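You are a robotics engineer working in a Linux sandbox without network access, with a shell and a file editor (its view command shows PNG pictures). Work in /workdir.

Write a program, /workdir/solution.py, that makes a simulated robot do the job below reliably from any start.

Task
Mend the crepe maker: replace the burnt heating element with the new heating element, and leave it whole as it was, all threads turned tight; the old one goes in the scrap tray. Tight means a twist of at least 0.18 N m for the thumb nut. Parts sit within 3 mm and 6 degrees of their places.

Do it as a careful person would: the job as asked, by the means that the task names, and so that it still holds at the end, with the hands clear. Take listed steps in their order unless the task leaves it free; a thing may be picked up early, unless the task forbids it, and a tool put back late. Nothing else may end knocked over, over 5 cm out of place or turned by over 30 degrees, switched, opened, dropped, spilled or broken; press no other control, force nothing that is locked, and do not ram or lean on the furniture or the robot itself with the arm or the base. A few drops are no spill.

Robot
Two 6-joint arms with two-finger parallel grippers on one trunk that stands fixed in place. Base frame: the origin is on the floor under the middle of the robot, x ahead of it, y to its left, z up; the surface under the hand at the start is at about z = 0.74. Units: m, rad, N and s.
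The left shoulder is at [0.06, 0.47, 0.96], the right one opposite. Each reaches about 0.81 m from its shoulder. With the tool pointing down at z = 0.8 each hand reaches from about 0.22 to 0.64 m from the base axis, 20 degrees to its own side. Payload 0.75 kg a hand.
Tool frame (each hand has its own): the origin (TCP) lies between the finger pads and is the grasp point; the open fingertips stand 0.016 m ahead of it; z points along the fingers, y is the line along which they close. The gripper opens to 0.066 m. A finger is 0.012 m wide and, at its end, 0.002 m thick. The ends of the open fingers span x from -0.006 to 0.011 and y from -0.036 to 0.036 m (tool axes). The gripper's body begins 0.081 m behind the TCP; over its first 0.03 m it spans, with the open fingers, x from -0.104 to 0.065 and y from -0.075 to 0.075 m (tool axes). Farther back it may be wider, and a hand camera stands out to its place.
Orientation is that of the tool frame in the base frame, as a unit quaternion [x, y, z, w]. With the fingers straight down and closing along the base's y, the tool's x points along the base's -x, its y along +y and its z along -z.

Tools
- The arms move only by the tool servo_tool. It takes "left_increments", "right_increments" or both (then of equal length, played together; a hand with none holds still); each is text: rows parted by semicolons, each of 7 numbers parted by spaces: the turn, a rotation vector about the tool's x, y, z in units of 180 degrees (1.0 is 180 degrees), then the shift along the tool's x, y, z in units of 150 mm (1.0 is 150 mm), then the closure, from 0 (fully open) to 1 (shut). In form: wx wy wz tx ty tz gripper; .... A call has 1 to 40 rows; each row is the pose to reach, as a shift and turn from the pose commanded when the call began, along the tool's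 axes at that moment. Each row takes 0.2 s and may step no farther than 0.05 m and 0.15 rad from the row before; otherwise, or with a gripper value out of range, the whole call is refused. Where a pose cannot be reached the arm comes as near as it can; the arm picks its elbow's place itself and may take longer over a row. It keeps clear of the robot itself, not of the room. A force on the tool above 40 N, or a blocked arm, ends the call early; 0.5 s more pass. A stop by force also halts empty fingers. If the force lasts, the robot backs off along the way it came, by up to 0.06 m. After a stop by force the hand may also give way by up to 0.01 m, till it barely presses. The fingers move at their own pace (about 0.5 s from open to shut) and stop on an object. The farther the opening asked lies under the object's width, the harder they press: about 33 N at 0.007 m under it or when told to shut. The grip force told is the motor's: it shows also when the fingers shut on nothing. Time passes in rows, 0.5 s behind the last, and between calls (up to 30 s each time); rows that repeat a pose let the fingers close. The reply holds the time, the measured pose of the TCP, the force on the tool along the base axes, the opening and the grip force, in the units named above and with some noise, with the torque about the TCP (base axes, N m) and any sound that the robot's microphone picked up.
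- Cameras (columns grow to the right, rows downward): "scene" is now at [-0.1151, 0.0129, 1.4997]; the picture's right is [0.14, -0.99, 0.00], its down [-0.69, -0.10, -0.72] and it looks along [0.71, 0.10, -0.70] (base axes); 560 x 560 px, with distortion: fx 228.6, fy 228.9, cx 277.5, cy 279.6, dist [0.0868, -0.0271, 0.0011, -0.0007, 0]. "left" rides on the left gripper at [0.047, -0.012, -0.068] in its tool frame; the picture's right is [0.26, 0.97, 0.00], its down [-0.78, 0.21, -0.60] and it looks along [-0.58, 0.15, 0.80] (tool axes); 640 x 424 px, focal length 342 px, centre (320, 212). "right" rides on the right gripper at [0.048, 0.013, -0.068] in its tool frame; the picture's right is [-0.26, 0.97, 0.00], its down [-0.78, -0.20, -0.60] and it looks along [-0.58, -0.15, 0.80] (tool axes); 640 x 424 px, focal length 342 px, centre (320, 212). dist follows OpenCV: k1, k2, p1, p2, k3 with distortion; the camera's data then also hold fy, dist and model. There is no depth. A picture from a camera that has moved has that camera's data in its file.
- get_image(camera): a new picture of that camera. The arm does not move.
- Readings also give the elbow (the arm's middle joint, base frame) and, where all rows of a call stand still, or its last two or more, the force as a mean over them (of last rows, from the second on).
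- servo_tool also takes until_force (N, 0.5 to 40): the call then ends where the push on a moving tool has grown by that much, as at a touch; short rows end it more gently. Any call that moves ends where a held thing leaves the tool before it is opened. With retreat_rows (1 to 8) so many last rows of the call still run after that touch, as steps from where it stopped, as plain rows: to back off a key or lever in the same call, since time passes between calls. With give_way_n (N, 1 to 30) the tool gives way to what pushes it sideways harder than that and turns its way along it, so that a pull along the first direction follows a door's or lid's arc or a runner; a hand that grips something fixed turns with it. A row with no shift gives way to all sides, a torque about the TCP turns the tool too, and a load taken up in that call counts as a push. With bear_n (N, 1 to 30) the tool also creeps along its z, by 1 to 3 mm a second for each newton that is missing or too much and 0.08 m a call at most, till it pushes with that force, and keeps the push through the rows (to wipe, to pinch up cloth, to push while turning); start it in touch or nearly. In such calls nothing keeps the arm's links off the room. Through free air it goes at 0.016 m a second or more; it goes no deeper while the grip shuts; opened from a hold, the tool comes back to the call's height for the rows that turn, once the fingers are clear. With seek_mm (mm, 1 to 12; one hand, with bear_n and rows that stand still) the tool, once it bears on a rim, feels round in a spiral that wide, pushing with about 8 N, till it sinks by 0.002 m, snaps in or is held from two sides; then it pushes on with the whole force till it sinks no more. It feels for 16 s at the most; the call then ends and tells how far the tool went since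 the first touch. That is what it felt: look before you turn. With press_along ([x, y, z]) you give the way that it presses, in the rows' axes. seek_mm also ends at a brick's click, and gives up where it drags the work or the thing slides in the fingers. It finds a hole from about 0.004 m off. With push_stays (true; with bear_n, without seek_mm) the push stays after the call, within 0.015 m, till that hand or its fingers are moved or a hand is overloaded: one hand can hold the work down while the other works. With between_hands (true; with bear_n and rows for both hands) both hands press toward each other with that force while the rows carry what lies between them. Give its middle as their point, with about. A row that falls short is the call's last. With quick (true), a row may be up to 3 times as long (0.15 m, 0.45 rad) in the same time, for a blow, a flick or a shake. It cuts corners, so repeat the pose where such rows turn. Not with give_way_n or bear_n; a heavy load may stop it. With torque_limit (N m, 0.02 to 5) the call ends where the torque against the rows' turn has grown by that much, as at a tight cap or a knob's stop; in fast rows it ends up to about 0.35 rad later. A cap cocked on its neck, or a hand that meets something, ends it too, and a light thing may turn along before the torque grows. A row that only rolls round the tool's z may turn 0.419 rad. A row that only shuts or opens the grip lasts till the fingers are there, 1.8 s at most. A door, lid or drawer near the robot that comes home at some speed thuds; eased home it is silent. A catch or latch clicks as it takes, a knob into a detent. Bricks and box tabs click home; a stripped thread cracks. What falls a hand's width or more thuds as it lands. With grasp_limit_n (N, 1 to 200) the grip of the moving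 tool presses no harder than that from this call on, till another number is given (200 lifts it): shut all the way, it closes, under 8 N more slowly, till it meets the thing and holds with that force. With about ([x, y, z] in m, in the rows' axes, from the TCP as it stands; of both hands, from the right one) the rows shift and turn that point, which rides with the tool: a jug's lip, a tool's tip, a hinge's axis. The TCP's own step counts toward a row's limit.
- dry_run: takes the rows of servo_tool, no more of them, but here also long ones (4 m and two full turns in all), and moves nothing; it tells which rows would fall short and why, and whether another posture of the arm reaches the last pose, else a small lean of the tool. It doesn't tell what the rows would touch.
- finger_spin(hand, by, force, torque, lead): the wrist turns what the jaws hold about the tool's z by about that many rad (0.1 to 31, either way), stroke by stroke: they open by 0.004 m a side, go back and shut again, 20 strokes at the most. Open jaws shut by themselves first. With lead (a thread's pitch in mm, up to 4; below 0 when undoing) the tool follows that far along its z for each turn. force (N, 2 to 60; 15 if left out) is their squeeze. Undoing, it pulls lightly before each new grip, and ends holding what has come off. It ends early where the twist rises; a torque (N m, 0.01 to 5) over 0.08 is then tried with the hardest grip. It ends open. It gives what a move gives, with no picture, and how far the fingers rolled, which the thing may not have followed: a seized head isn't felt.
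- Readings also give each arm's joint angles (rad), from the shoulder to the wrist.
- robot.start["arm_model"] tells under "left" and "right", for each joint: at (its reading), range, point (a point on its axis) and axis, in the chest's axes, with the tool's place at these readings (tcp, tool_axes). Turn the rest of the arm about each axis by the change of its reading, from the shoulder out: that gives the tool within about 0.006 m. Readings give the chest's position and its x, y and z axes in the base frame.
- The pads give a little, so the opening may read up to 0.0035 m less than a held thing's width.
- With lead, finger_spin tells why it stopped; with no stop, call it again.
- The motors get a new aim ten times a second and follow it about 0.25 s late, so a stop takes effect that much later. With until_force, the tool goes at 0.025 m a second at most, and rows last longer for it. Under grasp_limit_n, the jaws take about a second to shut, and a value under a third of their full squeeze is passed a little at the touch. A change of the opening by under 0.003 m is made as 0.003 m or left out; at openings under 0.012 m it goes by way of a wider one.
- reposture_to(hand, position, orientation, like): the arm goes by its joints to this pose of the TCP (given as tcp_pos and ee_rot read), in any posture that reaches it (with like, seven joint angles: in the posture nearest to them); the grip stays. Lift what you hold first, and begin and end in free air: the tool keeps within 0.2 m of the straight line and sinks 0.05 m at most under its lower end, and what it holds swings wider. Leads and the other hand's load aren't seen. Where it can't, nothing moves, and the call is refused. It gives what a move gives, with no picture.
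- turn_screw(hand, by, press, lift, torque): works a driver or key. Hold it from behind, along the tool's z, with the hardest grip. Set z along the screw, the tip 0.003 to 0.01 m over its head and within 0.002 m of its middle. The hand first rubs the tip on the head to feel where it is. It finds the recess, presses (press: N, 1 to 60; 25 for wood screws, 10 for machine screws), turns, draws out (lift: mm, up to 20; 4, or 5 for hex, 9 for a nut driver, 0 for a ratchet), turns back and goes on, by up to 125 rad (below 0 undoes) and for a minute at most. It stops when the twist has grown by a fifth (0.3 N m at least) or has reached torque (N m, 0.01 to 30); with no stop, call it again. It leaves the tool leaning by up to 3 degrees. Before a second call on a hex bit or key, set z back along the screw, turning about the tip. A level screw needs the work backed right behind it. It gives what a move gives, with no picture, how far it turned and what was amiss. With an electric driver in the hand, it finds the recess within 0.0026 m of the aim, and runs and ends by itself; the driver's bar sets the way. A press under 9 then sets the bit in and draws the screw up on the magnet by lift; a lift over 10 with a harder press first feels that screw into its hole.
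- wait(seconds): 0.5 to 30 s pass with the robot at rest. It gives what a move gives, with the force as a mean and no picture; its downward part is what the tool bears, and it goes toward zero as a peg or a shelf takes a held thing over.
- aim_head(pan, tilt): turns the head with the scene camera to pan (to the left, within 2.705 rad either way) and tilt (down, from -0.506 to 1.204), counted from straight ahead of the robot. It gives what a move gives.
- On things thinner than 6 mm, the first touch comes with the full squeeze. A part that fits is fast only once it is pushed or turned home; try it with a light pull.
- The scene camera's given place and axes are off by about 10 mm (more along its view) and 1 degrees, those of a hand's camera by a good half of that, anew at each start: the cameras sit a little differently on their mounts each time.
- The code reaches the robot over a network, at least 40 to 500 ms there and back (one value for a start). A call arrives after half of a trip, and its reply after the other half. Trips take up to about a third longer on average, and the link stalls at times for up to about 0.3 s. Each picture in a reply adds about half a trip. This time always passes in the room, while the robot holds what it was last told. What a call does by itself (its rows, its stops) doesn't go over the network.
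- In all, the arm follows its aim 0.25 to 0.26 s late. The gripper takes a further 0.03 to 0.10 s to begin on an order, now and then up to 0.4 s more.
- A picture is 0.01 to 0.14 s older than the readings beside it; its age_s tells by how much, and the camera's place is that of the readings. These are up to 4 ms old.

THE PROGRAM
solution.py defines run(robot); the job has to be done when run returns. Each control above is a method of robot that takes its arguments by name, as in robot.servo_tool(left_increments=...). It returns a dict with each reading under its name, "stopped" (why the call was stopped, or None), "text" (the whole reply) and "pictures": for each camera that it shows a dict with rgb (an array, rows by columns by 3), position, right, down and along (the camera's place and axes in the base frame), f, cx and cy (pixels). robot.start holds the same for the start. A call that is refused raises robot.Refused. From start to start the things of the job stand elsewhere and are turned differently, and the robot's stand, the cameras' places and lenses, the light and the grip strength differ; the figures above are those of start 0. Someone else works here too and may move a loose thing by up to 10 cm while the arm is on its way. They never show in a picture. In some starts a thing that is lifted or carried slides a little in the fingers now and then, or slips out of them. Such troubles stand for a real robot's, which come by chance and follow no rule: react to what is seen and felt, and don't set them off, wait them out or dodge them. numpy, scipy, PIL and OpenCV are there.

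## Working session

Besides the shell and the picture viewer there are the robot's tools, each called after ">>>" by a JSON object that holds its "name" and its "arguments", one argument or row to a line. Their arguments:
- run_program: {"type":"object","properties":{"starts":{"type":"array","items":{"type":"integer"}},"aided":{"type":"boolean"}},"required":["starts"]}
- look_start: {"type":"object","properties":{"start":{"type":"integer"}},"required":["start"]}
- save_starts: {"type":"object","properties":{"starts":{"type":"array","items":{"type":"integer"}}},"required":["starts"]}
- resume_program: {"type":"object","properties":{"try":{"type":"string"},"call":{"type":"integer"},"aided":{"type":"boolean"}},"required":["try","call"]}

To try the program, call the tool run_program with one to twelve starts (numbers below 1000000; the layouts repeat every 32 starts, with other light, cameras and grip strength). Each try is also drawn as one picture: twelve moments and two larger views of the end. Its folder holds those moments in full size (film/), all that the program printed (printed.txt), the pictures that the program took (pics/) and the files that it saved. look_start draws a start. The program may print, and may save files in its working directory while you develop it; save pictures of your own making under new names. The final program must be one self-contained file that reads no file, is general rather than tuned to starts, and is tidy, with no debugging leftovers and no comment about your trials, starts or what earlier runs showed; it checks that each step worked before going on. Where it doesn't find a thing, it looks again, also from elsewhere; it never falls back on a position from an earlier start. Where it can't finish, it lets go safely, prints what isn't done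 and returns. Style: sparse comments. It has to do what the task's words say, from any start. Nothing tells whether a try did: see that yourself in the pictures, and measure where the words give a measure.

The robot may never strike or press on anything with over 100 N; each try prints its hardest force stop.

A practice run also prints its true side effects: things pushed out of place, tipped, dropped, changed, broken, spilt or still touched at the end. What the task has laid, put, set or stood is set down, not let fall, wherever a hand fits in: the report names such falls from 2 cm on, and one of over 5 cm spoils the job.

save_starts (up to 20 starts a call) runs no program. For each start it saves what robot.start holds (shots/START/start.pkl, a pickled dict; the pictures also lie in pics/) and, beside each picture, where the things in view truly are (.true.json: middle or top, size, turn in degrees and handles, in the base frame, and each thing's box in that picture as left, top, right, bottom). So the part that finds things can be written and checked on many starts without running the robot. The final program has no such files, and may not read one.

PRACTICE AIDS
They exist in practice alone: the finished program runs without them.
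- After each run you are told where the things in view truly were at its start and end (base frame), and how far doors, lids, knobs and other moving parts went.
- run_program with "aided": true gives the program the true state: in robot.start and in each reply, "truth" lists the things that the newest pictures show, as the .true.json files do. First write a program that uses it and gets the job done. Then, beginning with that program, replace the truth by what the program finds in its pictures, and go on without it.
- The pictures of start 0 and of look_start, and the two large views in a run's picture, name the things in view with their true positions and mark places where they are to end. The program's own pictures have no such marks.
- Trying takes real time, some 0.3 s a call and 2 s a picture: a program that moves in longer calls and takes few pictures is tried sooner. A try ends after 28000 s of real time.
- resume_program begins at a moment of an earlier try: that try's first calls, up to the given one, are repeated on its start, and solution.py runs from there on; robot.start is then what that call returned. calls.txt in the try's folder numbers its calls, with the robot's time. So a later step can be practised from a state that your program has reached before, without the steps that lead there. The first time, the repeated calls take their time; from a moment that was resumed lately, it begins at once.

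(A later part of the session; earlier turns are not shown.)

```bash
cd /workdir/dev; cat src/30_shapes.py src/40_arm.py
```

```text
# ---------------------------------------------------------------- the things, in mm

MOUNT = {'left': tf((0.0476, -0.0126, -0.068), (-0.5435, -0.4183, 1.2643)),
         'right': tf((0.0476, 0.0126, -0.068), (-0.4479, -0.5818, 1.759))}


def finger_corners(opening, back):
    """The four corners of a finger's cross-section, back mm behind its tip."""
    y, z = opening / 2 / MM, 16 - back
    return np.array([(x, y + thick, z) for thick in (0.099 * back, 2.08 + 0.432 * back)
                     for x in (7.73 + 0.203 * back, -2.06 - 0.359 * back)])


def fingers_shape(opening):
    s = Shape(1.0)
    for mirror in ((1, 1, 1), (1, -1, 1)):
        tip, near, mid, far = (finger_corners(opening, back) * mirror for back in (0, 1, 26, 40))
        s.line(tip[0], tip[1])
        s.line(near[1], far[1])
        s.line(near[2], mid[2])
    return s


def mask_fingers(pic, mount, opening):
    for mirror in ((1, 1, 1), (1, -1, 1)):
        base = np.array([(x, opening / 2 / MM + y, z) for x in (-25, 30) for y in (4, 32) for z in (-22, -55)])
        for P in (np.vstack([finger_corners(opening, back) for back in (0, 62)]), base):
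            uv = pic.project(apply(inv(mount), P * mirror * MM))
            hull = cv2.convexHull(np.clip(uv, -5000, 5000).astype(np.int32))
            cv2.fillConvexPoly(pic.free, hull, 0)
            cv2.polylines(pic.free, [hull], True, 0, 7)


def housing_shape():
    s = Shape()
    s.box((-148, -117.9, 4.2), (148, 117.9, 60.8), r=3.5)
    for g in (-1, 1):
        s.line((147.7 * g, -114, 58.8), (147.7 * g, 114, 58.8))
        s.line((-144, 117.6 * g, 58.8), (144, 117.6 * g, 58.8))
    s.circle(0, 0, 60.5, 99.8)
    for x in (-130, 130):
        s.drum(x, 0, 11.9, 60.5, 103.4)
        s.drum(x, 0, 2.85, 103.4, 122, foot=False, top=False)
    s.drum(0, 0, 9, 61.5, 74.6, top=False)
    s.drum(0, 0, 2.85, 74.6, 97.5, foot=False, top=False)
    s.box((-21.8, -89.8, 60.5), (21.8, -60.2, 65.8), foot=False)
    return s


def disc_shape():
    s = Shape()
    s.drum(0, 0, 109.4, 34.8, 42.8)
    s.drum(0, 0, 107.4, 0, 34.8, top=False)
    return s


def plate_shape():
    s = disc_shape()
    for g in (-1, 1):
        s.box((100 * g, -17.9, 31), (165 * g, 17.9, 36.5))
        s.box((157.3 * g, -27.7, 21.2), (176.8 * g, 27.7, 41.6), r=3.7)
        s.circle(130 * g, 0, 36.6, 3.9)
    return s


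def nut_shape():
    s = Shape(1.0)
    s.drum(0, 0, 13.75, 6.3, 18.1)
    s.drum(0, 0, 7.6, 0, 6.3, top=False)
    for z in (0, 18.1):
        s.circle(0, 0, z, 3.05)
    return s


def bar_shape():
    s = Shape()
    s.box((-79.7, -10, 0), (79.7, 10, 10))
    for x in (-50, 0, 50):
        for z in (0, 10):
            s.circle(x, 0, z, 3.63)
    return s


def ring_shape():
    s = Shape()
    for side in (-1, 1):
        s.circle(0, 0, 4.2, 71.9, r=3.9, side=side)
    return s


def element_shape():
    s = ring_shape()
    s.weight = 2.5
    s.box((-19.9, -87.8, 0.5), (19.9, -62.1, 24.6))
    for x in (-9, 9):
        s.circle(x, -75.1, 0.5, 3.15)
    return s


def tray_shape():
    s = Shape(3.0)
    s.box((-110, -107.5, 0), (110, 107.5, 22))
    return s


def patch(x, y0, y1):
    """Points that cover a rectangle on the table."""
    axes = [np.linspace(a, b, int((b - a) / 18) + 2) for a, b in ((-x, x), (y0, y1))]
    return np.stack(np.meshgrid(*axes, [0.0]), -1).reshape(-1, 3) * MM


def hoops(*radii):
    angles = [np.linspace(0, 2 * np.pi, int(r / 2.5) + 2)[1:] for r in radii]
    return np.vstack([r * MM * np.c_[np.cos(a), np.sin(a), 0 * a] for r, a in zip(radii, angles)])


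def attitudes(yaws, pitches, rolls=(0,)):
    return [rz(yaw * DEG) @ ry(pitch * DEG) @ rx(roll * DEG) for roll in rolls for pitch in pitches for yaw in yaws]


HOUSING, PLATE, NUT, BAR = housing_shape(), plate_shape(), nut_shape(), bar_shape()
ELEMENT, TRAY = element_shape(), tray_shape()

# For finding a thing anew: its round core, its middle, and the ways in which it may have come to lie.
CORES = {ELEMENT: ring_shape(), PLATE: disc_shape()}
MIDDLES = {NUT: 12.2 * MM * Z, BAR: 5 * MM * Z, ELEMENT: 4.2 * MM * Z, PLATE: 33 * MM * Z, TRAY: 11 * MM * Z}
RESTS = {NUT: attitudes([0], (0, 46, 90, 180)), BAR: attitudes([0], [0], (0, 90)),
         ELEMENT: attitudes([0], [0]) + attitudes([0], [180], [7])}
FLIP = tf(MIDDLES[ELEMENT]) @ ry(np.pi) @ tf(-MIDDLES[ELEMENT])
ATTITUDES = {NUT: attitudes([0], (0, 180)) + attitudes(range(0, 360, 30), (46, 90)),
             BAR: attitudes(range(0, 180, 8), (0, -22, 22, -45, 45), (0, 90)),
             ELEMENT: [A for k in range(6) for A in attitudes(np.linspace(0, 360, 5 * k + 2)[1:], [13 * k])],
             PLATE: attitudes([0], [0]) + attitudes(range(0, 360, 45), (12, 24)),
             TRAY: attitudes(range(0, 90, 8), [0])}


# ---------------------------------------------------------------- the robot

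class Trouble(Exception):
    pass


FRICTION = np.array([5, 9, 7, 4, 3, 6]) * 1e-3
SLACK = np.array([0, 20, 0, 0, 0, 6]) * 1e-3
STIFFNESS = np.array([75, 180, 180, 50, 130, 20])
ARM_DOUBT = [0.02, 0.012, 0.018, 0.05, 0.04, 0.05] + [0.7 * MM] * 3 + [0.2 * DEG] * 3
OPEN = 0.066


def closure(opening):
    return float(np.clip(1 - opening / OPEN, 0, 1))


class Rig:
    def __init__(self, robot):
        self.robot, self.now = robot, robot.start
        self.state = np.zeros(24)
        self.doubt = np.diag(np.square(ARM_DOUBT * 2 + [0] * 6))
        self.anchor = np.eye(4)
        self.left, self.right = Arm(self, 'left', 0), Arm(self, 'right', 12)

    def call(self, tool, **arguments):
        self.now = {**self.now, **getattr(self.robot, tool)(**arguments)}
        return self.now

    def set_anchor(self, T):
        """Takes a thing that stands level at a known height, somewhere near T, as the mark to learn from."""
        self.anchor = flat(*T[:2, 3], TABLE, yaw_of(T))
        self.doubt[24:], self.doubt[:, 24:] = 0, 0
        self.doubt[24:, 24:] = np.diag(np.square([0.05, 0.05, 0.5 * MM, 0.1 * DEG, 0.1 * DEG, 0.3]))

    def picture(self, camera):
        return Picture(self.call('get_image', camera=camera)['pictures'][camera])

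    def play(self, aims, free=False, **options):
        """Plays a list of commanded poses and finger openings for each arm. False if it was cut short."""
        count = max(len(steps) for steps in aims.values())
        aims = {arm: arm.script(steps, count) for arm, steps in aims.items()}
        for k in range(0, count, 40):
            before = {arm: arm.q for arm in aims}
            rows = {arm.name + '_increments': arm.rows(path[k:k + 40]) for arm, path in aims.items()}
            reply = self.call('servo_tool', **rows, **options)
            cut = bool(reply['stopped']) or 'out of reach' in reply['text']
            for arm, path in aims.items():
                arm.aim = path[k:k + 40][-1][0]
                if cut:
                    arm.aim = arm.read_pose()
                elif free and k + 40 >= count:
                    arm.rebase(before[arm])
            lost = [part for part in map(Arm.lost_load, aims) if part]
            if lost:
                raise Trouble('the %s has slipped out of the fingers' % lost[0].name)
            if cut:
                return False
        return True

    def move(self, aims, free=False):
        if not self.play(aims, free):
            raise Trouble('a move was cut short (%s)' % (self.now['stopped'] or 'out of reach'))

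    def ease(self, *arms):
        """Stops pressing."""
        self.play({arm: [blend(arm.aim, arm.read_pose(), t) for t in (0.5, 1)] for arm in arms})


class Arm:
    """One arm. Poses are true ones: what the joints read, corrected by what the camera has shown."""

    def __init__(self, rig, name, first):
        self.rig, self.name, self.side, self.first = rig, name, SIDE[name], first
        self.aim = self.read_pose()
        self.grip = closure(self.opening)
        self.mount = MOUNT[name]
        self.way = np.zeros(6)
        self.load, self.carried, self.span = None, np.eye(4), 0.0
        self.views = 0

    @property
    def error(self):
        """Offsets of the six joints and of the camera's mount."""
        return self.rig.state[self.first:self.first + 12]

    def read(self, what):
        return self.rig.now[self.name + '_' + what]

    def read_pose(self):
        return tf(self.read('tcp_pos'), Rotation.from_quat(self.read('ee_rot')).as_rotvec())

    @property
    def opening(self):
        return self.read('opening')

    def joints_of(self, T):
        q = inverse(self.side, T)
        read = np.delete(self.read('joint angles'), 2)
        return q if np.abs(q - read).max() < 0.1 else read

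    @property
    def q(self):
        return self.joints_of(self.read_pose())

    def true(self, q):
        return forward(self.side, q + self.error[:6])

    @property
    def pose(self):
        return self.true(self.q)

    @property
    def load_pose(self):
        return self.camera(self.q) @ self.carried

    def placing(self, P):
        """The tool pose that brings the load to the pose P."""
        return P @ inv(self.load_pose) @ self.pose

    def solve(self, T):
        return inverse(self.side, T) - self.error[:6]

    def reaches(self, *poses, spare=0.0):
        q, margin = np.array([self.solve(T) for T in poses]), spare * np.array([0.1, 0.1, 0.45, 0.1, 0.1, 0.1])
        return bool(np.all(q > LOW + margin) and np.all(q < HIGH - margin))

    def holds(self, width):
        return abs(self.opening - width) < 0.0045

    def lost_load(self):
        part = self.load
        if part and self.grip == 1 and self.opening < self.span - 0.006:
            part.pose, part.astray, self.load = self.load_pose, True, None
            return part
        return None

    def sag(self, q):
        """How far the joints have to be led to bear the load."""
        return jacobian(self.side, q)[2] * self.load.weight / STIFFNESS if self.load and self.load.weight else 0.0

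    def lead(self):
        return self.joints_of(self.aim) - self.q - self.sag(self.q)

    def rebase(self, before):
        """After a move through free air the command can only be a friction's breadth from the joints."""
        q, lead = self.q, np.clip(self.lead(), -1.4 * FRICTION, 1.4 * FRICTION)
        self.aim = forward(self.side, q + self.sag(q) + np.where(np.abs(q - before) > 0.012, self.way * FRICTION, lead))

    def script(self, steps, count):
        aim, out = self.aim, []
        for step in steps:
            if np.ndim(step):
                aim = step
            else:
                self.grip = closure(step)
            out.append((aim, self.grip))
        return out + out[-1:] * (count - len(out))

    def rows(self, script):
        back = inv(self.aim)
        return '; '.join(' '.join('%.6f' % v for v in (*rotvec(back @ T) / np.pi, *(back @ T)[:3, 3] / 0.15, grip))
                         for T, grip in script)

    def aims(self, joints):
        """Commands that lead each joint by its friction, so that the tool follows the path."""
        q, lead, out = self.q, np.clip(self.lead(), -2 * FRICTION, 2 * FRICTION), []
        for target in joints:
            moves = np.abs(target - q) > 2.5e-3
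            self.way = np.where(moves, np.sign(target - q), self.way)
            lead = np.where(moves, self.way * FRICTION, lead)
            q = np.where(moves, target, q)
            out.append(forward(self.side, q + lead + self.sag(q)))
        return out

    def straight(self, A, B, step):
        move = twist(inv(A) @ B)
        n = int(max(norm(move[:3]) / step, norm(move[3:]) / 0.1)) + 1
        return [self.solve(blend(A, B, k / n)) for k in range(1, n + 1)]

    def arc(self, A, B):
        """Joints from pose A to pose B: straight for a load if the arm can, else an arc that never dips below both.
        A long roll is made first, by itself."""
        a, b = self.solve(A), self.solve(B)
        n = int(max(np.abs(b - a)[:5].max() / 0.09, norm((B - A)[:3, 3]) / 0.03)) + 1
        excess = b[5] - a[5] - np.clip(b[5] - a[5], -0.06 * n - 0.3, 0.06 * n + 0.3)
        rolls = int(np.ceil(abs(excess) / 0.39))
        joints = [a + np.eye(6)[5] * excess * k / rolls for k in range(rolls + 1)] if rolls else []
        a = a + np.eye(6)[5] * excess
        middle = apply(inv(self.pose) @ self.load_pose, self.load.middle) if self.load else np.zeros(3)
        for n in range(n, 99):
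            poses = [self.true(a + (b - a) * k / n) for k in range(n + 1)]
            line = np.linspace(apply(poses[0], middle), apply(B, middle), n + 1)
            direct = [tf(p - apply(T, middle)) @ T for p, T in zip(line, poses)]
            if self.load and self.reaches(*direct, spare=-0.3):
                poses = direct
            else:
                poses = [self.above(T, min(A[2, 3], B[2, 3])) for T in poses]
            steps = np.array([twist(inv(S) @ T) for S, T in zip(poses, poses[1:])])
            if norm(steps[:, :3]).max() < 0.033 and norm(steps[:, 3:]).max() < 0.115:
                break
        return joints + [self.solve(T) for T in poses[1:]]

    def checked(self, joints):
        if np.isnan(joints).any() or (np.abs(np.clip(joints[-1], LOW, HIGH) - joints[-1]) > 0.1).any():
            raise Trouble('a pose is out of reach of the %s arm' % self.name)
        return self.aims(joints)

    def eased(self, joints):
        """Slows a fast path at its end, so that the arm does not run past it."""
        last = joints[-1] - ([self.q] + joints)[-2]
        fast = np.abs(last[:5]).max() > 0.028
        return self.checked(joints[:-1] + [joints[-1] - last * k for k in ((0.5, 0.17, 0) if fast else [0])])

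    def path(self, poses, step=0.02):
        return self.eased([q for A, B in zip([self.pose] + list(poses), poses) for q in self.straight(A, B, step)])

    def above(self, T, height):
        """The pose T raised to a height, or as far as the arm reaches."""
        poses = (up(share * max(0, height - T[2, 3])) @ T for share in (1, 0.85, 0.7, 0.5, 0.25))
        return next((P for P in poses if self.reaches(P, spare=-0.3)), T)

    def route(self, T, height=0.0):
        """Up, across with the tool no lower than height, and down."""
        A, B = self.above(self.pose, height), self.above(T, height)
        self.checked([self.solve(A), self.solve(B)])
        return self.eased(self.straight(self.pose, A, 0.03) * int(height > self.pose[2, 3]) + self.arc(A, B)
                          + self.straight(B, T, 0.03) * int(height > T[2, 3]))

    def swing(self, T, height=0.0):
        self.rig.move({self: self.route(T, height)}, free=True)

    def line(self, *poses, step=0.02, free=True):
        self.rig.move({self: self.path(poses, step)}, free)

    def fingers(self, opening):
        self.rig.play({self: [opening]})

    def joint_steps(self, point, shift, turn=None):
        """Steps of the shoulder and the wrist that shift a point held by the hand and turn it about the vertical."""
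        J = jacobian(self.side, self.q + self.error[:6])
        J = np.vstack([J[:3] + np.cross(J[3:].T, point - self.pose[:3, 3]).T, J[5]])
        used, wanted = ([1, 3, 4], shift) if turn is None else ([1, 3, 4, 5], np.r_[shift, turn])
        steps = np.zeros(6)
        steps[used] = np.linalg.solve(J[:len(used), used], wanted)
        return steps

    def nudged(self, steps):
        """Commands for small steps of single joints; one that turns back first takes up its slack."""
        way = np.where(steps != 0, np.sign(steps), self.way)
        start, self.way = self.joints_of(self.aim) + (way - self.way) / 2 * SLACK, way
        n = int(np.abs(steps).max() / 0.012) + 1
        return [forward(self.side, start + steps * k / n) for k in range(1, n + 1)]

    def pressing(self, T, force):
        """The command that holds the tool at T while it exerts a force."""
        q = self.solve(T)
        return forward(self.side, q + jacobian(self.side, q)[:3].T @ force / STIFFNESS)

    def settle(self, T, tolerance=1.8 * MM):
        for _ in range(2):
            miss = (self.pose - T)[:3, 3]
            if norm(miss) < tolerance:
                return
            if miss[2] > 4 * MM and self.read('force')[2] > 12:
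                raise Trouble('the fingers have come down on something')
            self.line(T)

    def approach(self, T):
        """Lines up with the pose T and goes there along the fingers."""
        x, y, z = apply(inv(T), self.pose[:3, 3])
        if np.hypot(x, y) > 6 * MM:
            self.line(T @ up(z), step=0.012)
        self.line(*[T @ up(max(z, -0.025))] * int(np.hypot(x, y) > 3 * MM), T, step=0.012)
        self.settle(T)

    # the camera

    def camera(self, q):
        return self.true(q) @ tf(self.error[6:9], self.error[9:]) @ self.mount

    def look(self, mask=True):
        pic = self.rig.picture(self.name)
        pic.q = self.q
        pic.pose = self.camera(pic.q)
        if mask:
            mask_fingers(pic, self.mount, self.opening)
        return pic

    def view(self, target, distance, yaw, pitch=0.0, row=0.25):
        """The tool pose that shows a point above the middle of the picture."""
        T = down((0, 0, 0), yaw, pitch)
        return tf(np.asarray(target) - apply(T @ self.mount, unit(np.array([0, -row, 1])) * distance)) @ T

    def find_mount(self):
        """Finds where the camera sits, from the fingers' outline at two openings."""
        prior, spread = inv(MOUNT[self.name]), np.array([4 * MM] * 3 + [0.4 * DEG] * 3)
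        stiff = np.diag(spread ** -2)
        for opening in (OPEN, 0.036):
            self.fingers(opening)
            pic, shape = self.look(mask=False), fingers_shape(self.opening)
            starts = swing(pic, shape, prior, zooms=(0.88, 0.94, 1, 1.06, 1.12), keep=8) if opening == OPEN else [prior]
            fit = max((refine(pic, shape, T, stiff, prior=prior) for T in starts), key=lambda f: f.count)
            log('mount %.2f' % fit.share, mmdeg(MOUNT[self.name] @ fit.T))
            if fit.share < 0.8:
                self.fingers(OPEN)
                return False
            prior, stiff = fit.T, stiff + fit.info
        self.mount = inv(prior)
        self.fingers(OPEN)
        return True

    def learn(self, pic, fit, creep=0.0):
        """Kalman update of the arms' offsets and the anchor's pose from a view of the anchor."""
        rig = self.rig
        P, joints = rig.doubt, np.arange(6) + self.first
        P[joints, joints] += 0.7e-3 ** 2
        P[[24, 25, 29], [24, 25, 29]] += np.square([1, 1, 6]) * creep ** 2
        state, anchor = rig.state, rig.anchor

        def residual(x):
            rig.state = state + x[:24]
            return twist(inv(fit.T) @ inv(self.camera(pic.q)) @ anchor @ tf(x[24:27], x[27:]))

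        R = 4 * np.linalg.inv(fit.info + np.eye(6)) + np.diag(np.square([0.2 * MM] * 3 + [0.1 * DEG] * 3))
        x = np.zeros(30)
        for _ in range(2):
            r = residual(x)
            H = np.array([(residual(x + 1e-5 * e) - r) / 1e-5 for e in np.eye(30)]).T
            K = P @ H.T @ np.linalg.inv(H @ P @ H.T + R)
            x = K @ (H @ x - r)
        rig.state, rig.anchor = state + x[:24], anchor @ tf(x[24:27], x[27:])
        rig.doubt = P - K @ H @ P
        self.views += 1
        pic.pose = self.camera(pic.q)
```

```bash
cd /workdir/dev; cat src/45_table.py src/50_planner.py
```

```text
# ---------------------------------------------------------------- the table, from the scene camera

CELL = 0.005
GRID = np.stack(np.meshgrid(np.arange(0.1, 1.1, CELL), np.arange(-1.1, 1.1, CELL), [TABLE], indexing='ij'), -1)[:, :, 0]


def cells(P):
    index = np.round((P[..., :2] - GRID[0, 0, :2]) / CELL).astype(int)
    return np.clip(index[..., 0], 0, GRID.shape[0] - 1), np.clip(index[..., 1], 0, GRID.shape[1] - 1)


def distances(mask):
    return np.minimum(cv2.distanceTransform((~mask).astype(np.uint8), cv2.DIST_L2, 5), 1000) * CELL


def opened(mask, width):
    kernel = cv2.getStructuringElement(cv2.MORPH_ELLIPSE, (int(width / CELL) | 1,) * 2)
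    return cv2.morphologyEx(mask.astype(np.uint8), cv2.MORPH_OPEN, kernel) > 0


def stretch(flags, index):
    """The first and last index of the unbroken run of true flags round an index."""
    gaps = np.flatnonzero(~flags)
    return gaps[gaps < index].max(initial=-1) + 1, gaps[gaps > index].min(initial=len(flags)) - 1


class Table:
    """A top view of the table: its edges, the red tray, grey rings, and how far each place is from other things."""

    def __init__(self, pic, known, M):
        uv = pic.pixel(GRID)
        r, g, b = cv2.split(np.log(cv2.GaussianBlur(pic.sample(uv, pic.rgb).astype(np.float32), (0, 0), 0.7) + 3))
        hidden = np.zeros(g.shape, np.uint8)
        for points in known:
            shadow = np.array(cells(pic.on_level(pic.pixel(points), TABLE))[::-1]).T
            cv2.fillConvexPoly(hidden, cv2.convexHull(shadow), 1)
        hidden = distances(hidden > 0) < 0.025
        beside = ~hidden & (np.abs(GRID[..., :2] - M[:2, 3]) < (0.08, 0.5)).all(-1)
        self.light, self.grey, red = (c - np.median(c[beside]) for c in (g, b - r, r - g))
        wood = (np.abs(self.grey) < 0.25) & (np.abs(red) < 0.15) & (self.light > -0.8) & pic.usable(uv)
        red = opened(red > 0.45, 0.03)
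        hidden |= distances(red) < 0.035
        other = opened(~(wood | hidden), 0.06)
        i, j = cells(M[:3, 3])
        front = stretch(other[:, j - 80:j + 80].mean(1) < 0.4, i - 20)[0]
        right, left = stretch(other[front + 6:front + 46].mean(0) < 0.6, j)
        self.low, self.high = GRID[front + 1, right + 1, :2], GRID[-1, left - 1, :2]
        top = distances(~self.over(GRID)) > 0.03
        self.room = distances(opened(other & top, 0.05))
        self.bare = top & ~hidden
        self.tray = self.find_tray(red & top)

    def over(self, P, overhang=0.0):
        return ((P[..., :2] > self.low - overhang) & (P[..., :2] < self.high + overhang)).all(-1)

    def find_tray(self, red):
        blobs = [b for b in cv2.findContours(red.astype(np.uint8), cv2.RETR_EXTERNAL, cv2.CHAIN_APPROX_NONE)[0]
                 if 0.025 < cv2.contourArea(b) * CELL ** 2 < 0.08]
        if not blobs:
            return None
        (j, i), _, angle = cv2.minAreaRect(max(blobs, key=cv2.contourArea))
        return flat(*GRID[round(i) - 2, round(j)], wrap(-4 * angle * DEG) / 4)

    def rings(self):
        """Likely poses of an element: a thin grey ring on bare wood, with a light block on it."""
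        r = np.hypot(*np.mgrid[-20:21, -20:21]) * CELL / MM
        ring, around = np.abs(r - 72) < 5, (np.abs(r - 72) > 12) & (r < 96)
        grey = np.clip(self.grey, -0.1, 0.3)
        score = cv2.filter2D(grey, -1, ring / ring.sum() - 1.5 * around / around.sum()) * self.bare
        peaks = np.argwhere((score == cv2.dilate(score, np.ones((21, 21)))) & (score > 0.05))
        block, poses = cv2.GaussianBlur(grey * (self.light > -0.15), (0, 0), 2.5), []
        for i, j in sorted(peaks, key=lambda k: -score[tuple(k)])[:3]:
            options = np.array([flat(*GRID[i, j], yaw) for yaw in np.arange(0, 360, 5) * DEG])
            poses.append(options[block[cells(options[:, :3] @ (0, -0.075, 0, 1) + 0.008 * X)].argmax()])
        return poses


# ---------------------------------------------------------------- the parts, and where they can be held and laid

PAD = np.array([0.0026, 0, 0.016])
CLEAR = TABLE + 0.19
TRUNK = 0.175
HAND_BOXES = np.array([[(-104, -75, -160), (70, 75, -81)], [(-35, -60, -81), (75, 60, -45)]]) * MM
HAND_CORNERS = np.array([(x, y, hi[2]) for lo, hi in HAND_BOXES for x in (lo[0], hi[0]) for y in (lo[1], hi[1])])
HAND_RIM = np.array([(x, y, -0.09) for x in (-0.104, -0.02, 0.07) for y in (-0.075, 0, 0.075)])
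MAKER_FOOT = patch(147, -117, 117)
MAKER_SHADE = np.vstack([MAKER_FOOT, patch(177, -28, 28)])


def tips(p, yaw=0.0, pitch=0.0):
    return down(p, yaw, pitch) @ tf(-PAD)


def raised(T):
    return up(max(0.0, CLEAR - T[2, 3])) @ T


def opening_for(width, spare=1.0):
    return width + min(0.008 + 0.01 * min(spare, 1), 0.8 * width)


def finger_points(opening):
    P = np.vstack([finger_corners(min(opening, OPEN), back) for back in range(0, 61, 15)]) * MM
    return np.vstack([P, P * (1, -1, 1)])


def bearing(arm, point):
    return np.arctan2(*(point - shoulder(arm.side))[1::-1])


class Part:
    """A part: the room it needs on the table, its seat in the maker, the spot where it is held and its size there (mm)."""

    def __init__(self, name, shape, foot, seat=(0, 0, 0), spot=(0, 0, 0), size=(0, 0, 0), alike=1, pitches=(), weight=0.0):
        self.name, self.shape, self.foot, self.weight, self.middle = name, shape, foot, weight, MIDDLES[shape]
        self.seat, self.spot, self.size = tf(np.array(seat) * MM), np.array(spot) * MM, np.array(size) * MM
        self.width, self.heart = self.size[1], np.maximum(self.spot, (-1, -1, 0.005))
        self.turns = [rz(2 * np.pi * k / alike) for k in range(alike)]
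        yaws = (0, np.pi) if alike == 1 else (0,)
        self.upright = [tips(self.spot, yaw) for yaw in yaws]
        self.grips = self.upright + [tips(self.heart, yaw, pitch) for pitch in pitches for yaw in yaws]
        self.pose, self.park = None, None
        self.fitted, self.astray = True, False

    @property
    def centre(self):
        return apply(self.pose, self.middle)

    def span(self, grip):
        """Its width between the fingers."""
        return self.size[np.abs(grip[:3, 1]).argmax()]

    def rest(self, pose):
        """The attitude in which it comes to rest from a pose."""
        return max(RESTS[self.shape], key=lambda A: A[2, :3] @ pose[2, :3])

    def tumbled(self, pose):
        return self.rest(pose)[2, 2] < 0.9

    def variants(self, pose):
        """A pose; for a round part, those that are the same to it and have the y axis level."""
        if self.shape is not NUT:
            return [pose]
        yaws = np.arange(12) * np.pi / 6 if abs(pose[2, 2]) > 0.94 else [np.arctan2(pose[1, 2], pose[0, 2])]
        return [flat(*apply(pose, self.middle), yaw) @ ry(tilt_of(pose)) @ tf(-self.middle) for yaw in yaws]

    def on_top(self, pose):
        """A pose, raised if it reaches under the table's top."""
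        return up(max(0.0, TABLE - self.shape.cloud(pose)[:, 2].min())) @ pose

    def grounded(self, attitude, core=None):
        """The pose, relative to a place on the table, in which the part (or its core) touches it in this attitude."""
        T = tf(w=rotvec(attitude)) @ tf(-self.middle)
        return up(-(core or self.shape).cloud(T)[:, 2].min()) @ T


class Planner:
    def __init__(self, robot):
        self.rig = Rig(robot)
        self.arms = self.left, self.right = self.rig.left, self.rig.right
        self.plate = Part('plate', PLATE, np.vstack([hoops(20, 50, 80, 109), patch(177, -35, 35)]), (0, 0, 72.5),
                          (167, 0, 29.5), (19.5, 55.4, 20.4), weight=5.2)
        self.nuts = [Part(name + ' thumb nut', NUT, hoops(14, 32), (x, 0, z), (0, 0, 10), (27, 27, 18), 12, (0.3, 0.6, -0.3))
                     for name, x, z in (('left', -130, 109), ('right', 130, 109), ('inner', 0, 84.4))]
        self.bar = Part('clamp bar', BAR, np.vstack([patch(80, -10, 10), patch(15, -28, 28)]), (0, 0, 74.4), (0, 0, 3),
                        (160, 20, 10), pitches=(0.3, -0.3, 0.6))
        self.old, self.new = (Part(name + ' element', ELEMENT, np.vstack([hoops(74), patch(20, -105, -47)]), (0, 0, 66),
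                                   (0, -75, 11), (39.8, 25.7, 24), pitches=(0.2, 0.35, 0.5, 0.6, 0.7, -0.3, -0.6))
                              for name in ('burnt', 'new'))
        for element in (self.old, self.new):
            element.grips += [tips(element.heart, np.pi / 2, pitch) for pitch in (0.35, 0.55, 0.7)]
        self.tray = Part('scrap tray', TRAY, patch(110, -108, 108), alike=4)
        self.new.fitted = self.tray.fitted = False
        self.parts = [self.plate, self.new, self.old, self.bar, *self.nuts, self.tray]
        self.table, self.home, self.makers = None, None, {}

    def seat(self, part):
        return self.rig.anchor @ part.seat

    def maker(self, parts=None):
        """The shape of the housing with these parts, or with those that are fitted now."""
        parts = tuple(p for p in self.parts if p.fitted) if parts is None else tuple(parts)
        if parts not in self.makers:
            self.makers[parts] = Shape().join(HOUSING)
            for part in parts:
                self.makers[parts].join(part.shape, part.seat[:3, 3])
        return self.makers[parts]

    def lying(self, *besides):
        return [p for p in self.parts if not p.fitted and p.pose is not None and p not in besides
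                and all(arm.load is not p for arm in self.arms)]

    def things(self, *besides):
        """The shapes and poses of the maker and of the parts that lie about."""
        return [(self.maker(), self.rig.anchor)] + [(p.shape, p.pose) for p in self.lying(self.tray, *besides)]

    def footprints(self, *besides):
        return [apply(self.rig.anchor, MAKER_SHADE)] + [apply(p.pose, p.foot) for p in self.lying(*besides)]

    def can(self, arm, T, spare=1.0, things=(), opening=OPEN):
        """Whether a hand can come down to T, clear of the trunk, the table, what stands on it and these things."""
        if not arm.reaches(T, raised(T), raised(T @ up(-0.035)), (T + raised(T)) / 2, spare=spare):
            return False
        if norm(apply(T, -HAND * Z)[:2]) < TRUNK:
            return False
        fingers = finger_points(opening)
        if apply(T, np.vstack([fingers, HAND_CORNERS]))[:, 2].min() < TABLE + 0.5 * MM:
            return False
        if self.table.room[cells(apply(T, HAND_RIM))].min() < 0.012 * spare:
            return False
        for shape, P in things:
            if np.any(shape.distance(apply(inv(P) @ T, fingers)) < spare * (0.005 - 0.15 * fingers[:, 2])):
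                return False
            Q = shape.cloud(inv(T) @ P)
            if any(((Q > lo - 0.012 * spare) & (Q < hi + 0.012 * spare)).all(1).any() for lo, hi in HAND_BOXES):
                return False
        return True

    def holdable(self, arm, part, P, grip, spare=1.0, M=None):
        """Of the poses that are all the same as P for this part, the one that suits the wrist best, or None."""
        cover = [] if part in (self.bar, self.nuts[2]) else [self.plate, *self.nuts[:2]]
        things = self.things(part) if M is None else [(self.maker(cover), M)]
        poses = sorted((P @ turn for turn in part.turns), key=lambda Q: abs(np.nan_to_num(arm.solve(Q @ grip)[5])))
        return next((Q for Q in poses if self.can(arm, Q @ grip, spare, things, opening_for(part.span(grip), spare))), None)

    def grips_at(self, arm, part, P, grips=None, spare=1.0, M=None):
        return [G for G in (part.grips if grips is None else grips) if self.holdable(arm, part, P, G, spare, M) is not None]

    def handle_grip(self, arm, *places, M=None, spare=1.0):
        """How a hand can hold its handle of the plate at all of these places, or None."""
        things = [(HOUSING, self.rig.anchor if M is None else M)]
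        for pitch in (0.2, 0.35, 0.5, 0.62, 0.72):
            grip = tips(self.plate.spot * (-arm.side, 1, 1), np.pi * (arm.side < 0), pitch)
            if all(self.can(arm, P @ grip, spare, things) for P in places):
                return grip
        return None

    def room_beside(self, taken):
        mask = np.zeros(GRID.shape[:2], bool)
        mask[cells(np.vstack(taken))] = True
        return np.minimum(distances(mask), self.table.room)

    def free_places(self, foot, near, yaws, taken, gap, overhang=0.0, reach=0.4):
        """Level poses at which a footprint is clear of the points taken, the nearest and the first yaws first."""
        room, middles = self.room_beside(taken), GRID[::3, ::3].reshape(-1, 3)
        middles = middles[(norm(middles[:, :2] - near) < reach) & self.table.over(middles)]
        found = []
        for k, yaw in enumerate(yaws):
            P = middles[:, None] + apply(rz(yaw), foot)
            free = middles[self.table.over(P, overhang).all(1) & (room[cells(P)].min(1) > gap)]
            found += [(cost + 0.004 * k, *p, yaw) for cost, p in zip(norm(free[:, :2] - near), free)]
        return (flat(*row[1:]) for row in sorted(found))

    def plate_park(self, M, spare=1.0):
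        """Where both hands can set the plate down, to the right of the maker at M."""
        seat = M @ self.plate.seat
        if any(self.handle_grip(arm, seat, M=M, spare=spare) is None for arm in self.arms):
            return None
        taken = [apply(M, MAKER_FOOT)] + [apply(p.pose, p.foot) for p in self.lying(self.plate, self.new)]
        near, yaws = (self.table.low[0] + 0.12, M[1, 3] - 0.44), np.array([-90, -82, -98, -74, -106]) * DEG
        places = (P for overhang in (0.012, 0.03, 0.05)
                  for P in self.free_places(self.plate.foot, near, yaws, taken, 0.014, overhang, 0.25))
        return next((P for P in places if all(self.handle_grip(arm, seat, P, M=M, spare=spare) is not None
                                              for arm in self.arms)), None)

    def parks(self, M, spare, stray=None):
        """Places for a stray part and for all that still have to be laid aside while the maker stands at M, or None."""
        found, beside = {}, apply(M, (-0.2, 0, 0))[:2]
        if self.plate.fitted and self.old.fitted:
            found[self.plate] = self.plate_park(M, spare)
            if found[self.plate] is None:
                return None
        wanted = [p for p in (self.new, self.old, self.bar, *self.nuts)
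                  if p.park is None or p is stray or (p.fitted and self.old.fitted)]
        for part in wanted:
            others = {**{p: p.pose for p in self.lying(*wanted)}, **found}
            taken = [apply(M, MAKER_SHADE)] + [apply(P, p.foot) for p, P in others.items()]
            yaws = np.array([-90, 90, 0, 180, -45, 135, 45, -135][:8 // len(part.turns) or 1]) * DEG
            places = self.free_places(part.foot, beside, yaws, taken, 0.01 + 0.006 * spare, -0.03 * spare * (part.shape is NUT))
            found[part] = next((P for P in places if self.grips_at(self.left, part, P, part.grips[:1], spare, M)), None)
            if found[part] is None:
                return None
        return found

    def plan_parks(self, stray=None):
        parks = next(filter(None, (self.parks(self.rig.anchor, spare, stray) for spare in (1.0, 0.7, 0.4))), {})
        for part, place in parks.items():
            part.park = place
        log('parks', {p.name: mmdeg(P)[[0, 1, 5]].tolist() for p, P in parks.items()})
        if self.plate.park is None:
            raise Trouble('there is no room to lay the parts aside')

    def workable(self, M, spare):
        nuts = [tips((M @ nut.seat)[:3, 3], yaw_of(M)) for nut in self.nuts]
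        return all(self.can(self.left, T, spare) for T in nuts) and self.parks(M, spare) is not None

    def bench(self):
        """A pose of the maker, before the left arm, that leaves leeway for the work."""
        front, left = self.table.low[0], self.table.high[1]
        near = (front + 0.14 - 0.2 * max(0, front - 0.25), np.clip(left - 0.46, 0.19, 0.235))
        yaws = np.array([-97, -90, -104]) * DEG
        places = list(self.free_places(MAKER_FOOT, near, yaws, self.footprints()[1:], 0.01, 0.018, 0.1))
        for spare in (1.3, 0.9, 0.5):
            for M in places[:4] + places[4:100:8]:
                if self.workable(M, spare):
                    return M
        return None
```

```bash
cd /workdir/dev; cat src/55_looking.py src/65_nuts.py
```

```text
# ---------------------------------------------------------------- looking

HEAD_POSES = [(0.0, 0.8), (0.3, 0.9), (-0.3, 0.9)]


class Looking(Planner):
    maker_missed = False

    def rest(self, *arms):
        """Takes hands out of the way and out of the scene camera's view."""
        poses = {arm: down((0.2, 0.7 * arm.side, 0.99), 0.5 * arm.side) for arm in arms}
        routes = {arm: arm.route(T, CLEAR) for arm, T in poses.items() if norm((T - arm.pose)[:3, 3]) > 0.05}
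        if routes:
            self.rig.move(routes, free=True)

    def alone(self, arm):
        self.rest(*(other for other in self.arms if other is not arm))

    def face(self, arm, target, distance, turn=0.0, low=False):
        """Points the camera of an empty hand at a target, if the arm can: from above, or from low down and aslant."""
        pitches = (0.2, 0, 0.4) * low + (-0.15, 0, 0.2, 0.4, 0.6, 0.8)
        views = [arm.view(target, distance, bearing(arm, target) + t, p) for t in (turn, turn / 2, 0) for p in pitches]
        for T in [T for T in views if low and self.can(arm, T, 1.5, self.things())] + [raised(T) for T in views]:
            if self.can(arm, T, 0.7):
                self.alone(arm)
                arm.grip = 0.0
                arm.swing(T, CLEAR)
                return True
        return False

    def see_load(self, arm, pic):
        for spread, reach in ((HELD, 18), (4 * HELD, 60)):
            fit = find(pic, arm.load.shape, arm.load_pose, spread, reach=reach)
            log('load %.2f %d' % (fit.share, fit.count), reach, mmdeg(inv(arm.carried) @ fit.T), 'tilt %.1f' % (tilt_of(pic.pose @ fit.T) / DEG))
            if fit.share > (0.56 if arm.load is self.plate else 0.65):
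                arm.carried = fit.T
                return True
        return False

    def see(self, arm, need=False, moved=False):
        """Looks with a hand's camera, and notes where its load is and, if it shows, the maker."""
        pic, M = arm.look(), self.rig.anchor
        load_seen = not arm.load or self.see_load(arm, pic)
        hiding = [(arm.load.shape, arm.load_pose)] if arm.load else []
        tries = [(ROUGH, 84)] if moved or arm.views < 2 else [(TRACKED, 12), (ROUGH, 60)][:1 + need]
        for spread, reach in tries:
            fit = find(pic, self.maker(), M, spread, hiding, reach)
            pic.maker_seen = fit.share > (0.52 if fit.count > 330 else 0.66) and fit.count > (120 if reach > 20 else 70)
            if pic.maker_seen:
                if moved:
                    self.rig.set_anchor(M)
                arm.learn(pic, fit, 0.3 * MM if reach != 60 else 10 * MM)
                break
        log('maker %.2f %d' % (fit.share, fit.count), reach, mmdeg(inv(M) @ self.rig.anchor), mmdeg(inv(self.rig.anchor) @ pic.pose @ fit.T))
        if need and not (pic.maker_seen and load_seen):
            self.maker_missed = load_seen
            raise Trouble('the %s is not where it was expected' % ('maker' if load_seen else arm.load.name))
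        return pic

    def match(self, pic, part, guess, spread, reach=18, hiding=()):
        """Fits a part near a guess: level if that will do, else at any tilt."""
        fit = Fit(guess, None)
        if tilt_of(guess) < 0.3:
            fit = find(pic, part.shape, levelled(guess, part.middle), spread, hiding, reach)
        if fit.share < 0.85 and not part.fitted and part is not self.tray:
            tilted = find(pic, part.shape, guess, LOOSE, hiding, reach)
            fit = tilted if tilted.count > 1.12 * fit.count else fit
        return fit

    def is_twin(self, part, P):
        """Whether a part of the same shape is known to be at P."""
        poses = [self.seat(p) if p.fitted else p.pose for p in self.parts if p is not part and p.shape is part.shape]
        return any(Q is not None and norm(apply(P - Q, part.middle)) < 0.016 for Q in poses)

    def spot(self, arm, pic, part, spread=LYING, reach=18, guess=None):
        """Finds a part near where it is thought to be."""
        guess = part.pose if guess is None else guess
        fit = self.match(pic, part, guess, spread, reach)
        P = pic.pose @ fit.T
        log('spot', part.name, '%.2f %d' % (fit.share, fit.count), mmdeg(inv(guess) @ P))
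        if fit.share < (0.68 if tilt_of(guess) < 0.3 else 0.6) or fit.count < 30 or self.is_twin(part, P):
            return False
        if part.shape is ELEMENT and not part.fitted and fit.share < 0.85 and P[2, 2] > 0:
            if self.on_its_back(pic, part, P).merit > 1.2 * fit.merit:
                return False
        points = part.shape.cloud()
        nearest = points[norm(apply(P, points) - arm.pose[:3, 3]).argmin()]
        part.pose, part.astray = levelled(P, nearest) if part.fitted or tilt_of(P) < 3 * DEG else P, False
        return True

    def lose(self, part, where):
        part.fitted, part.astray = False, True
        raise Trouble('the %s is not %s' % (part.name, where))

    # the scene camera

    def scene(self, attempt=0):
        self.rest(*self.arms)
        if attempt:
            pan, tilt = HEAD_POSES[attempt - 1]
            self.rig.call('aim_head', pan=pan, tilt=tilt)
        return self.rig.picture('scene')

    def find_maker(self):
        """Finds the maker with the scene camera, and then from near by. It has its socket toward the robot."""
        poses = [tf((0.55, 0, TABLE)) @ A for A in attitudes(range(-175, 0, 7), [0])]
        for attempt in range(len(HEAD_POSES) + 1):
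            pic, shape = self.scene(attempt), self.maker()
            guesses = scan(pic, shape, poses, (0.25, 0.6), 5)
            fit = max((find(pic, shape, T, FAR) for T in guesses), key=lambda f: f.share * f.count)
            log('scene maker %.2f %d' % (fit.share, fit.count), mmdeg(pic.pose @ fit.T))
            if fit.share < 0.55:
                continue
            self.rig.set_anchor(pic.pose @ fit.T)
            self.table = self.read_table(pic)
            seen = [self.face(self.left, apply(self.rig.anchor, (x, 0, 0.1)), distance, turn)
                    and self.see(self.left, moved=x == 0).maker_seen
                    for x, distance, turn in ((0, 0.33, 0), (0.02, 0.26, -0.9), (-0.1, 0.2, 1.0))]
            if sum(seen) >= 2:
                self.table, self.maker_missed = self.read_table(pic), False
                return
        raise Trouble('the maker cannot be found')

    def read_table(self, pic):
        """Sets the scene camera's aim right by the maker, and maps the table."""
        M, shape, middle = self.rig.anchor, self.maker(), (0, 0, 0.07)
        fit = find(pic, shape, M, FAR)
        log('table: maker %.2f %d' % (fit.share, fit.count), mmdeg(inv(M) @ pic.pose @ fit.T))
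        if fit.share > 0.55:
            pic.pose = pic.pose @ tf(w=np.cross(unit(apply(fit.T, middle)), unit(apply(inv(pic.pose) @ M, middle))))
        return Table(pic, [shape.cloud(M)] + [PLATE.cloud(p.pose) for p in self.lying() if p is self.plate], M)

    def suggested(self, part):
        """Where the last scene picture shows something like the part."""
        twins = [p.pose for p in self.lying(part) if p.shape is part.shape]
        poses = self.table.rings() if part.shape is ELEMENT else [self.table.tray] if part is self.tray else []
        return [P for P in poses if P is not None and all(norm((P - Q)[:2, 3]) > 0.05 for Q in twins)]

    def survey(self, *parts):
        for attempt in range(len(HEAD_POSES) + 1):
            if attempt or not parts:
                self.table = self.read_table(self.scene(max(0, attempt - 1)))
            if all(self.suggested(part) for part in parts):
                for part in parts:
                    part.pose, part.astray = self.suggested(part)[0], True
                log('table', self.table.low, self.table.high, [mmdeg(part.pose) for part in parts])
                return
        raise Trouble('the %s cannot be found' % ' or the '.join(part.name for part in parts))

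    # finding a part that has gone astray

    def on_its_back(self, pic, part, P, things=()):
        """Fits an element upside down where an upright one was fitted at P."""
        rest = part.grounded(RESTS[ELEMENT][1])
        x, y, z = pic.on_level(pic.pixel(apply(P, part.middle)), TABLE + apply(rest, part.middle)[2])
        resting = flat(x, y, TABLE, np.arctan2(-P[0, 1], P[1, 1])) @ rest
        starts = P @ FLIP, resting, spin(pic, ELEMENT, CORES[ELEMENT], resting)
        return max((find(pic, ELEMENT, S, LOOSE, things, 40) for S in starts), key=lambda f: f.merit)

    def recognise(self, pic, part, near, size, least=0.35):
        """The pose of a part that rests, in any attitude and on anything, within size of a point; or None.
        least is the share of it that has to be in view."""
        shape, core, things = part.shape, CORES.get(part.shape, part.shape), self.things(part)
        for other, P in things:
            pic.blank(other, P)
        heights = [0] if part is self.tray else np.arange(0, 0.125, 0.03 if core is shape else 0.015)
        poses = [tf((*near[:2], TABLE + h)) @ part.grounded(A, core) for h in heights for A in ATTITUDES[shape]]
        poses = [P for P in poses if apply(P, part.middle)[2] < TABLE + 0.16]
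        guesses = scan(pic, core, poses, size, 5 if shape is NUT else 9, 12, 0.0 if core is shape else 0.35)
        fits = [self.match(pic, part, P if core is shape else spin(pic, shape, core, P), LYING * (1, 1, 4, 2, 2, 2), 18, things)
                for P in guesses]
        if shape is ELEMENT and fits:
            flipped = self.on_its_back(pic, part, pic.pose @ max(fits, key=lambda f: f.merit).T, things)
            fits += [flipped] * (flipped.share > 0.75)
        for fit in sorted(fits, key=lambda f: -f.merit):
            P = pic.pose @ fit.T
            gaps = [shape.cloud(P)[:, 2].min() - TABLE] + [other.distance(shape.cloud(inv(T) @ P)).min() for other, T in things]
            shown = in_view(pic, shape, P, things)
            log('seek', part.name, '%.2f %d shown %.2f gap %.1f' % (fit.share, fit.count, shown, min(gaps) * 1e3), np.round(apply(P, part.middle) * 1e3), 'tilt %.0f' % (tilt_of(P) / DEG))
            if (fit.share > (0.62 if part in (self.plate, self.tray) else 0.68) and fit.count > 25 and shown > least
                    and -0.02 < min(gaps) < 0.014 and not self.is_twin(part, P)):
                return P
        return None

    def guesses(self, part):
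        """Where it was, where the scene camera suggests, and round about."""
        middle = np.r_[part.centre[:2], TABLE]
        yield middle
        if part.shape is ELEMENT or part is self.tray:
            self.survey()
            yield from (P[:3, 3] for P in self.suggested(part))
        for radius, count in ((0.09, 4), (0.2, 7), (0.34, 10)):
            for angle in (np.arange(count) + 0.5) * 2 * np.pi / count:
                yield middle + radius * rz(angle)[:3, 0]

    def search(self, part):
        """Looks for a part with the hand cameras, and makes sure of it from another side."""
        far, near = {NUT: (0.28, 0.16), BAR: (0.28, 0.25), ELEMENT: (0.32, 0.3)}.get(part.shape, (0.34, 0.31))
        mark = part.heart if part.shape is ELEMENT else part.middle
        for point in self.guesses(part):
            arms = sorted(self.arms, key=lambda arm: norm(point - shoulder(arm.side)))
            aim = np.minimum(point, (self.table.low[0] + 0.36, 1, 1))
            arm = self.table.over(point, 0.03) and next((arm for arm in arms if self.face(arm, aim, far)), None)
            P = self.recognise(self.see(arm), part, point, 0.13) if arm else None
            for turn in () if P is None else (0.9, -0.9, 0.2):
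                centre = apply(P, part.middle)
                if part is self.tray:
                    Q = P
                elif self.face(arm, centre, near, turn, low=part.shape is NUT):
                    Q = self.recognise(self.see(arm), part, centre, 0.035, 0.35 if part is self.plate else 0.6)
                else:
                    break
                if Q is not None and norm(apply(Q - P, mark)) < 0.03:
                    flipped = part is self.bar and Q[2, 2] > 0.7 and Q[:3, 0] @ part.pose[:3, 0] < 0
                    Q = levelled(Q, part.middle) if tilt_of(Q) < 3 * DEG else Q
                    part.pose, part.astray = part.on_top(Q) @ rz(np.pi * flipped), False
                    log('found', part.name, mmdeg(part.pose))
                    return
                P = P if Q is None else Q
        raise Trouble('the %s cannot be found' % part.name)


# ---------------------------------------------------------------- the thumb nuts

ROLL_END = 2.85
PERCH, STUD_TIP = 6 * MM, 14 * MM
ASTRIDE = 0.04
ORIGIN = np.zeros(3)


def rolled(A, angle, shift=0.0):
    n = int(abs(angle) / 0.415) + 1
    return [up(shift * k / n) @ A @ rz(angle * k / n) for k in range(1, n + 1)]


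class Nuts(Fitting):
    def over(self, nut, roll, lift=0.0):
        """The left hand upright round a nut, its last joint at roll."""
        T = tips(apply(nut.pose, nut.spot) + lift * Z)
        return T @ tf(PAD) @ rz(self.left.solve(T)[5] - roll) @ tf(-PAD)

    def straddle(self, nut, roll):
        arm = self.left
        self.alone(arm)
        nut.pose = self.seat(nut)
        arm.grip = closure(ASTRIDE)
        arm.swing(self.over(nut, roll, 0.026), CLEAR)
        pic = self.see(arm)
        if not self.spot(arm, pic, nut, TRACKED * (2, 2, 2, 1, 1, 1), 40, self.seat(nut)):
            self.lose(nut, 'on its stud')
        arm.line(self.over(nut, roll), step=0.012)

    def centre(self, nut, roll):
        """Brings the open fingers round a nut, and tells how far it stands over its seat."""
        arm = self.left
        if abs(arm.q[5] - roll) > 0.5 or arm.opening < ASTRIDE - 0.005:
            arm.fingers(ASTRIDE)
            self.straddle(nut, roll)
        if not self.spot(arm, arm.look(), nut, TRACKED * (1.5, 1.5, 1.5, 1, 1, 1)):
            self.lose(nut, 'on its stud')
        for _ in range(3):
            if np.all(np.abs(apply(inv(arm.pose) @ nut.pose, nut.spot) - PAD) < [0.002, 0.003, 0.002]):
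                break
            arm.line(self.over(nut, roll))
        log('risen %.1f' % ((nut.pose - self.seat(nut))[2, 3] * 1e3))
        return (nut.pose - self.seat(nut))[2, 3]

    def on_axis(self, nut):
        """The command that puts the hand's axis on the nut's."""
        return tf((nut.pose - self.left.pose)[:3, 3] * (1, 1, 0)) @ self.left.read_pose()

    def stroke(self, nut, angle, back=True):
        """Shuts the fingers and turns; then opens them and turns back."""
        A = self.on_axis(nut)
        steps = [0.0, A] + rolled(A, angle, 0.001 if angle < 0 else -0.002)
        nut.pose = up(-angle / (2 * np.pi) * 0.9 * MM) @ nut.pose
        return self.rig.play({self.left: steps + ([ASTRIDE] + rolled(steps[-1], -angle) if back else [])})

    def turn_back(self, angle):
        self.rig.play({self.left: [ASTRIDE] + rolled(self.left.aim, angle)})

    def unscrew(self, nut):
        arm = self.left
        self.straddle(nut, -ROLL_END)
        for count in range(16):
            risen = self.centre(nut, -ROLL_END)
            nearly = count >= 6 or (risen > 5.5 * MM and count > 0)
            if not self.stroke(nut, -2 * ROLL_END, back=not nearly) or not nearly:
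                continue
            if arm.holds(nut.width):
                arm.line(up(0.007) @ arm.pose, free=False)
                say('lift', count, arm.read('force'))
                if arm.read('force')[2] > -9:
                    self.attach(arm, nut, tf(apply(arm.pose, PAD) - nut.spot))
                    return self.lift(arm)
                self.rig.ease(arm)
            self.turn_back(2 * ROLL_END)
        raise Trouble('the %s does not come off' % nut.name)

    def perch(self, nut):
        """Sets a nut on its stud, the camera looking across the maker."""
        arm, inward = self.left, -np.sign(nut.seat[0, 3])
        self.offer(nut, self.seat(nut) @ rz(np.pi / 2 - 0.8 * inward if inward else 0.8), STUD_TIP)
        self.slip_on({arm: ORIGIN}, STUD_TIP)
        self.sink({arm: ORIGIN}, PERCH - MM)
        nut.pose, nut.fitted, nut.astray, arm.load = tf(arm.load_pose[:3, 3]), True, False, None
        self.rig.ease(arm)
        self.turn_back(arm.q[5] - ROLL_END)

    def wind(self, nut):
        """A slow stroke; where it meets resistance, twists on as hard as the grip allows and tells the torque."""
        arm, A = self.left, self.on_axis(nut)
        self.rig.play({arm: [0.0, A]})
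        turns = [up(-0.001) @ A @ rz(2 * ROLL_END * k / 30) for k in range(1, 31)]
        if self.rig.play({arm: turns}, torque_limit=0.12):
            self.turn_back(-2 * ROLL_END)
            return 0.0
        torque = 0.0
        while torque < 0.45 and arm.holds(nut.width) and len(turns) > 26 and arm.q[5] > -ROLL_END:
            self.rig.play({arm: [arm.aim @ rz(0.05)]})
            torque, turns = max(torque, arm.read('wrist_torque')[2]), turns[1:]
        self.turn_back(arm.q[5] - ROLL_END)
        return torque

    def tighten(self, nut):
        torque = 0.0
        for count in range(16):
            risen = self.centre(nut, ROLL_END)
            friction = min(abs(self.left.read('wrist_torque')[2]), 0.14) if count else 0.14
            if torque > friction + 0.22 and risen < 2.2 * MM:
                say('tight', nut.name, count, torque, friction, '%.1f' % (risen * 1e3))
                return self.left.line(up(0.035) @ self.left.pose)
            if risen > 1.5 * MM and count < 7:
                self.stroke(nut, 2 * ROLL_END)
            else:
                torque = self.wind(nut)
        raise Trouble('the %s does not get tight' % nut.name)
```

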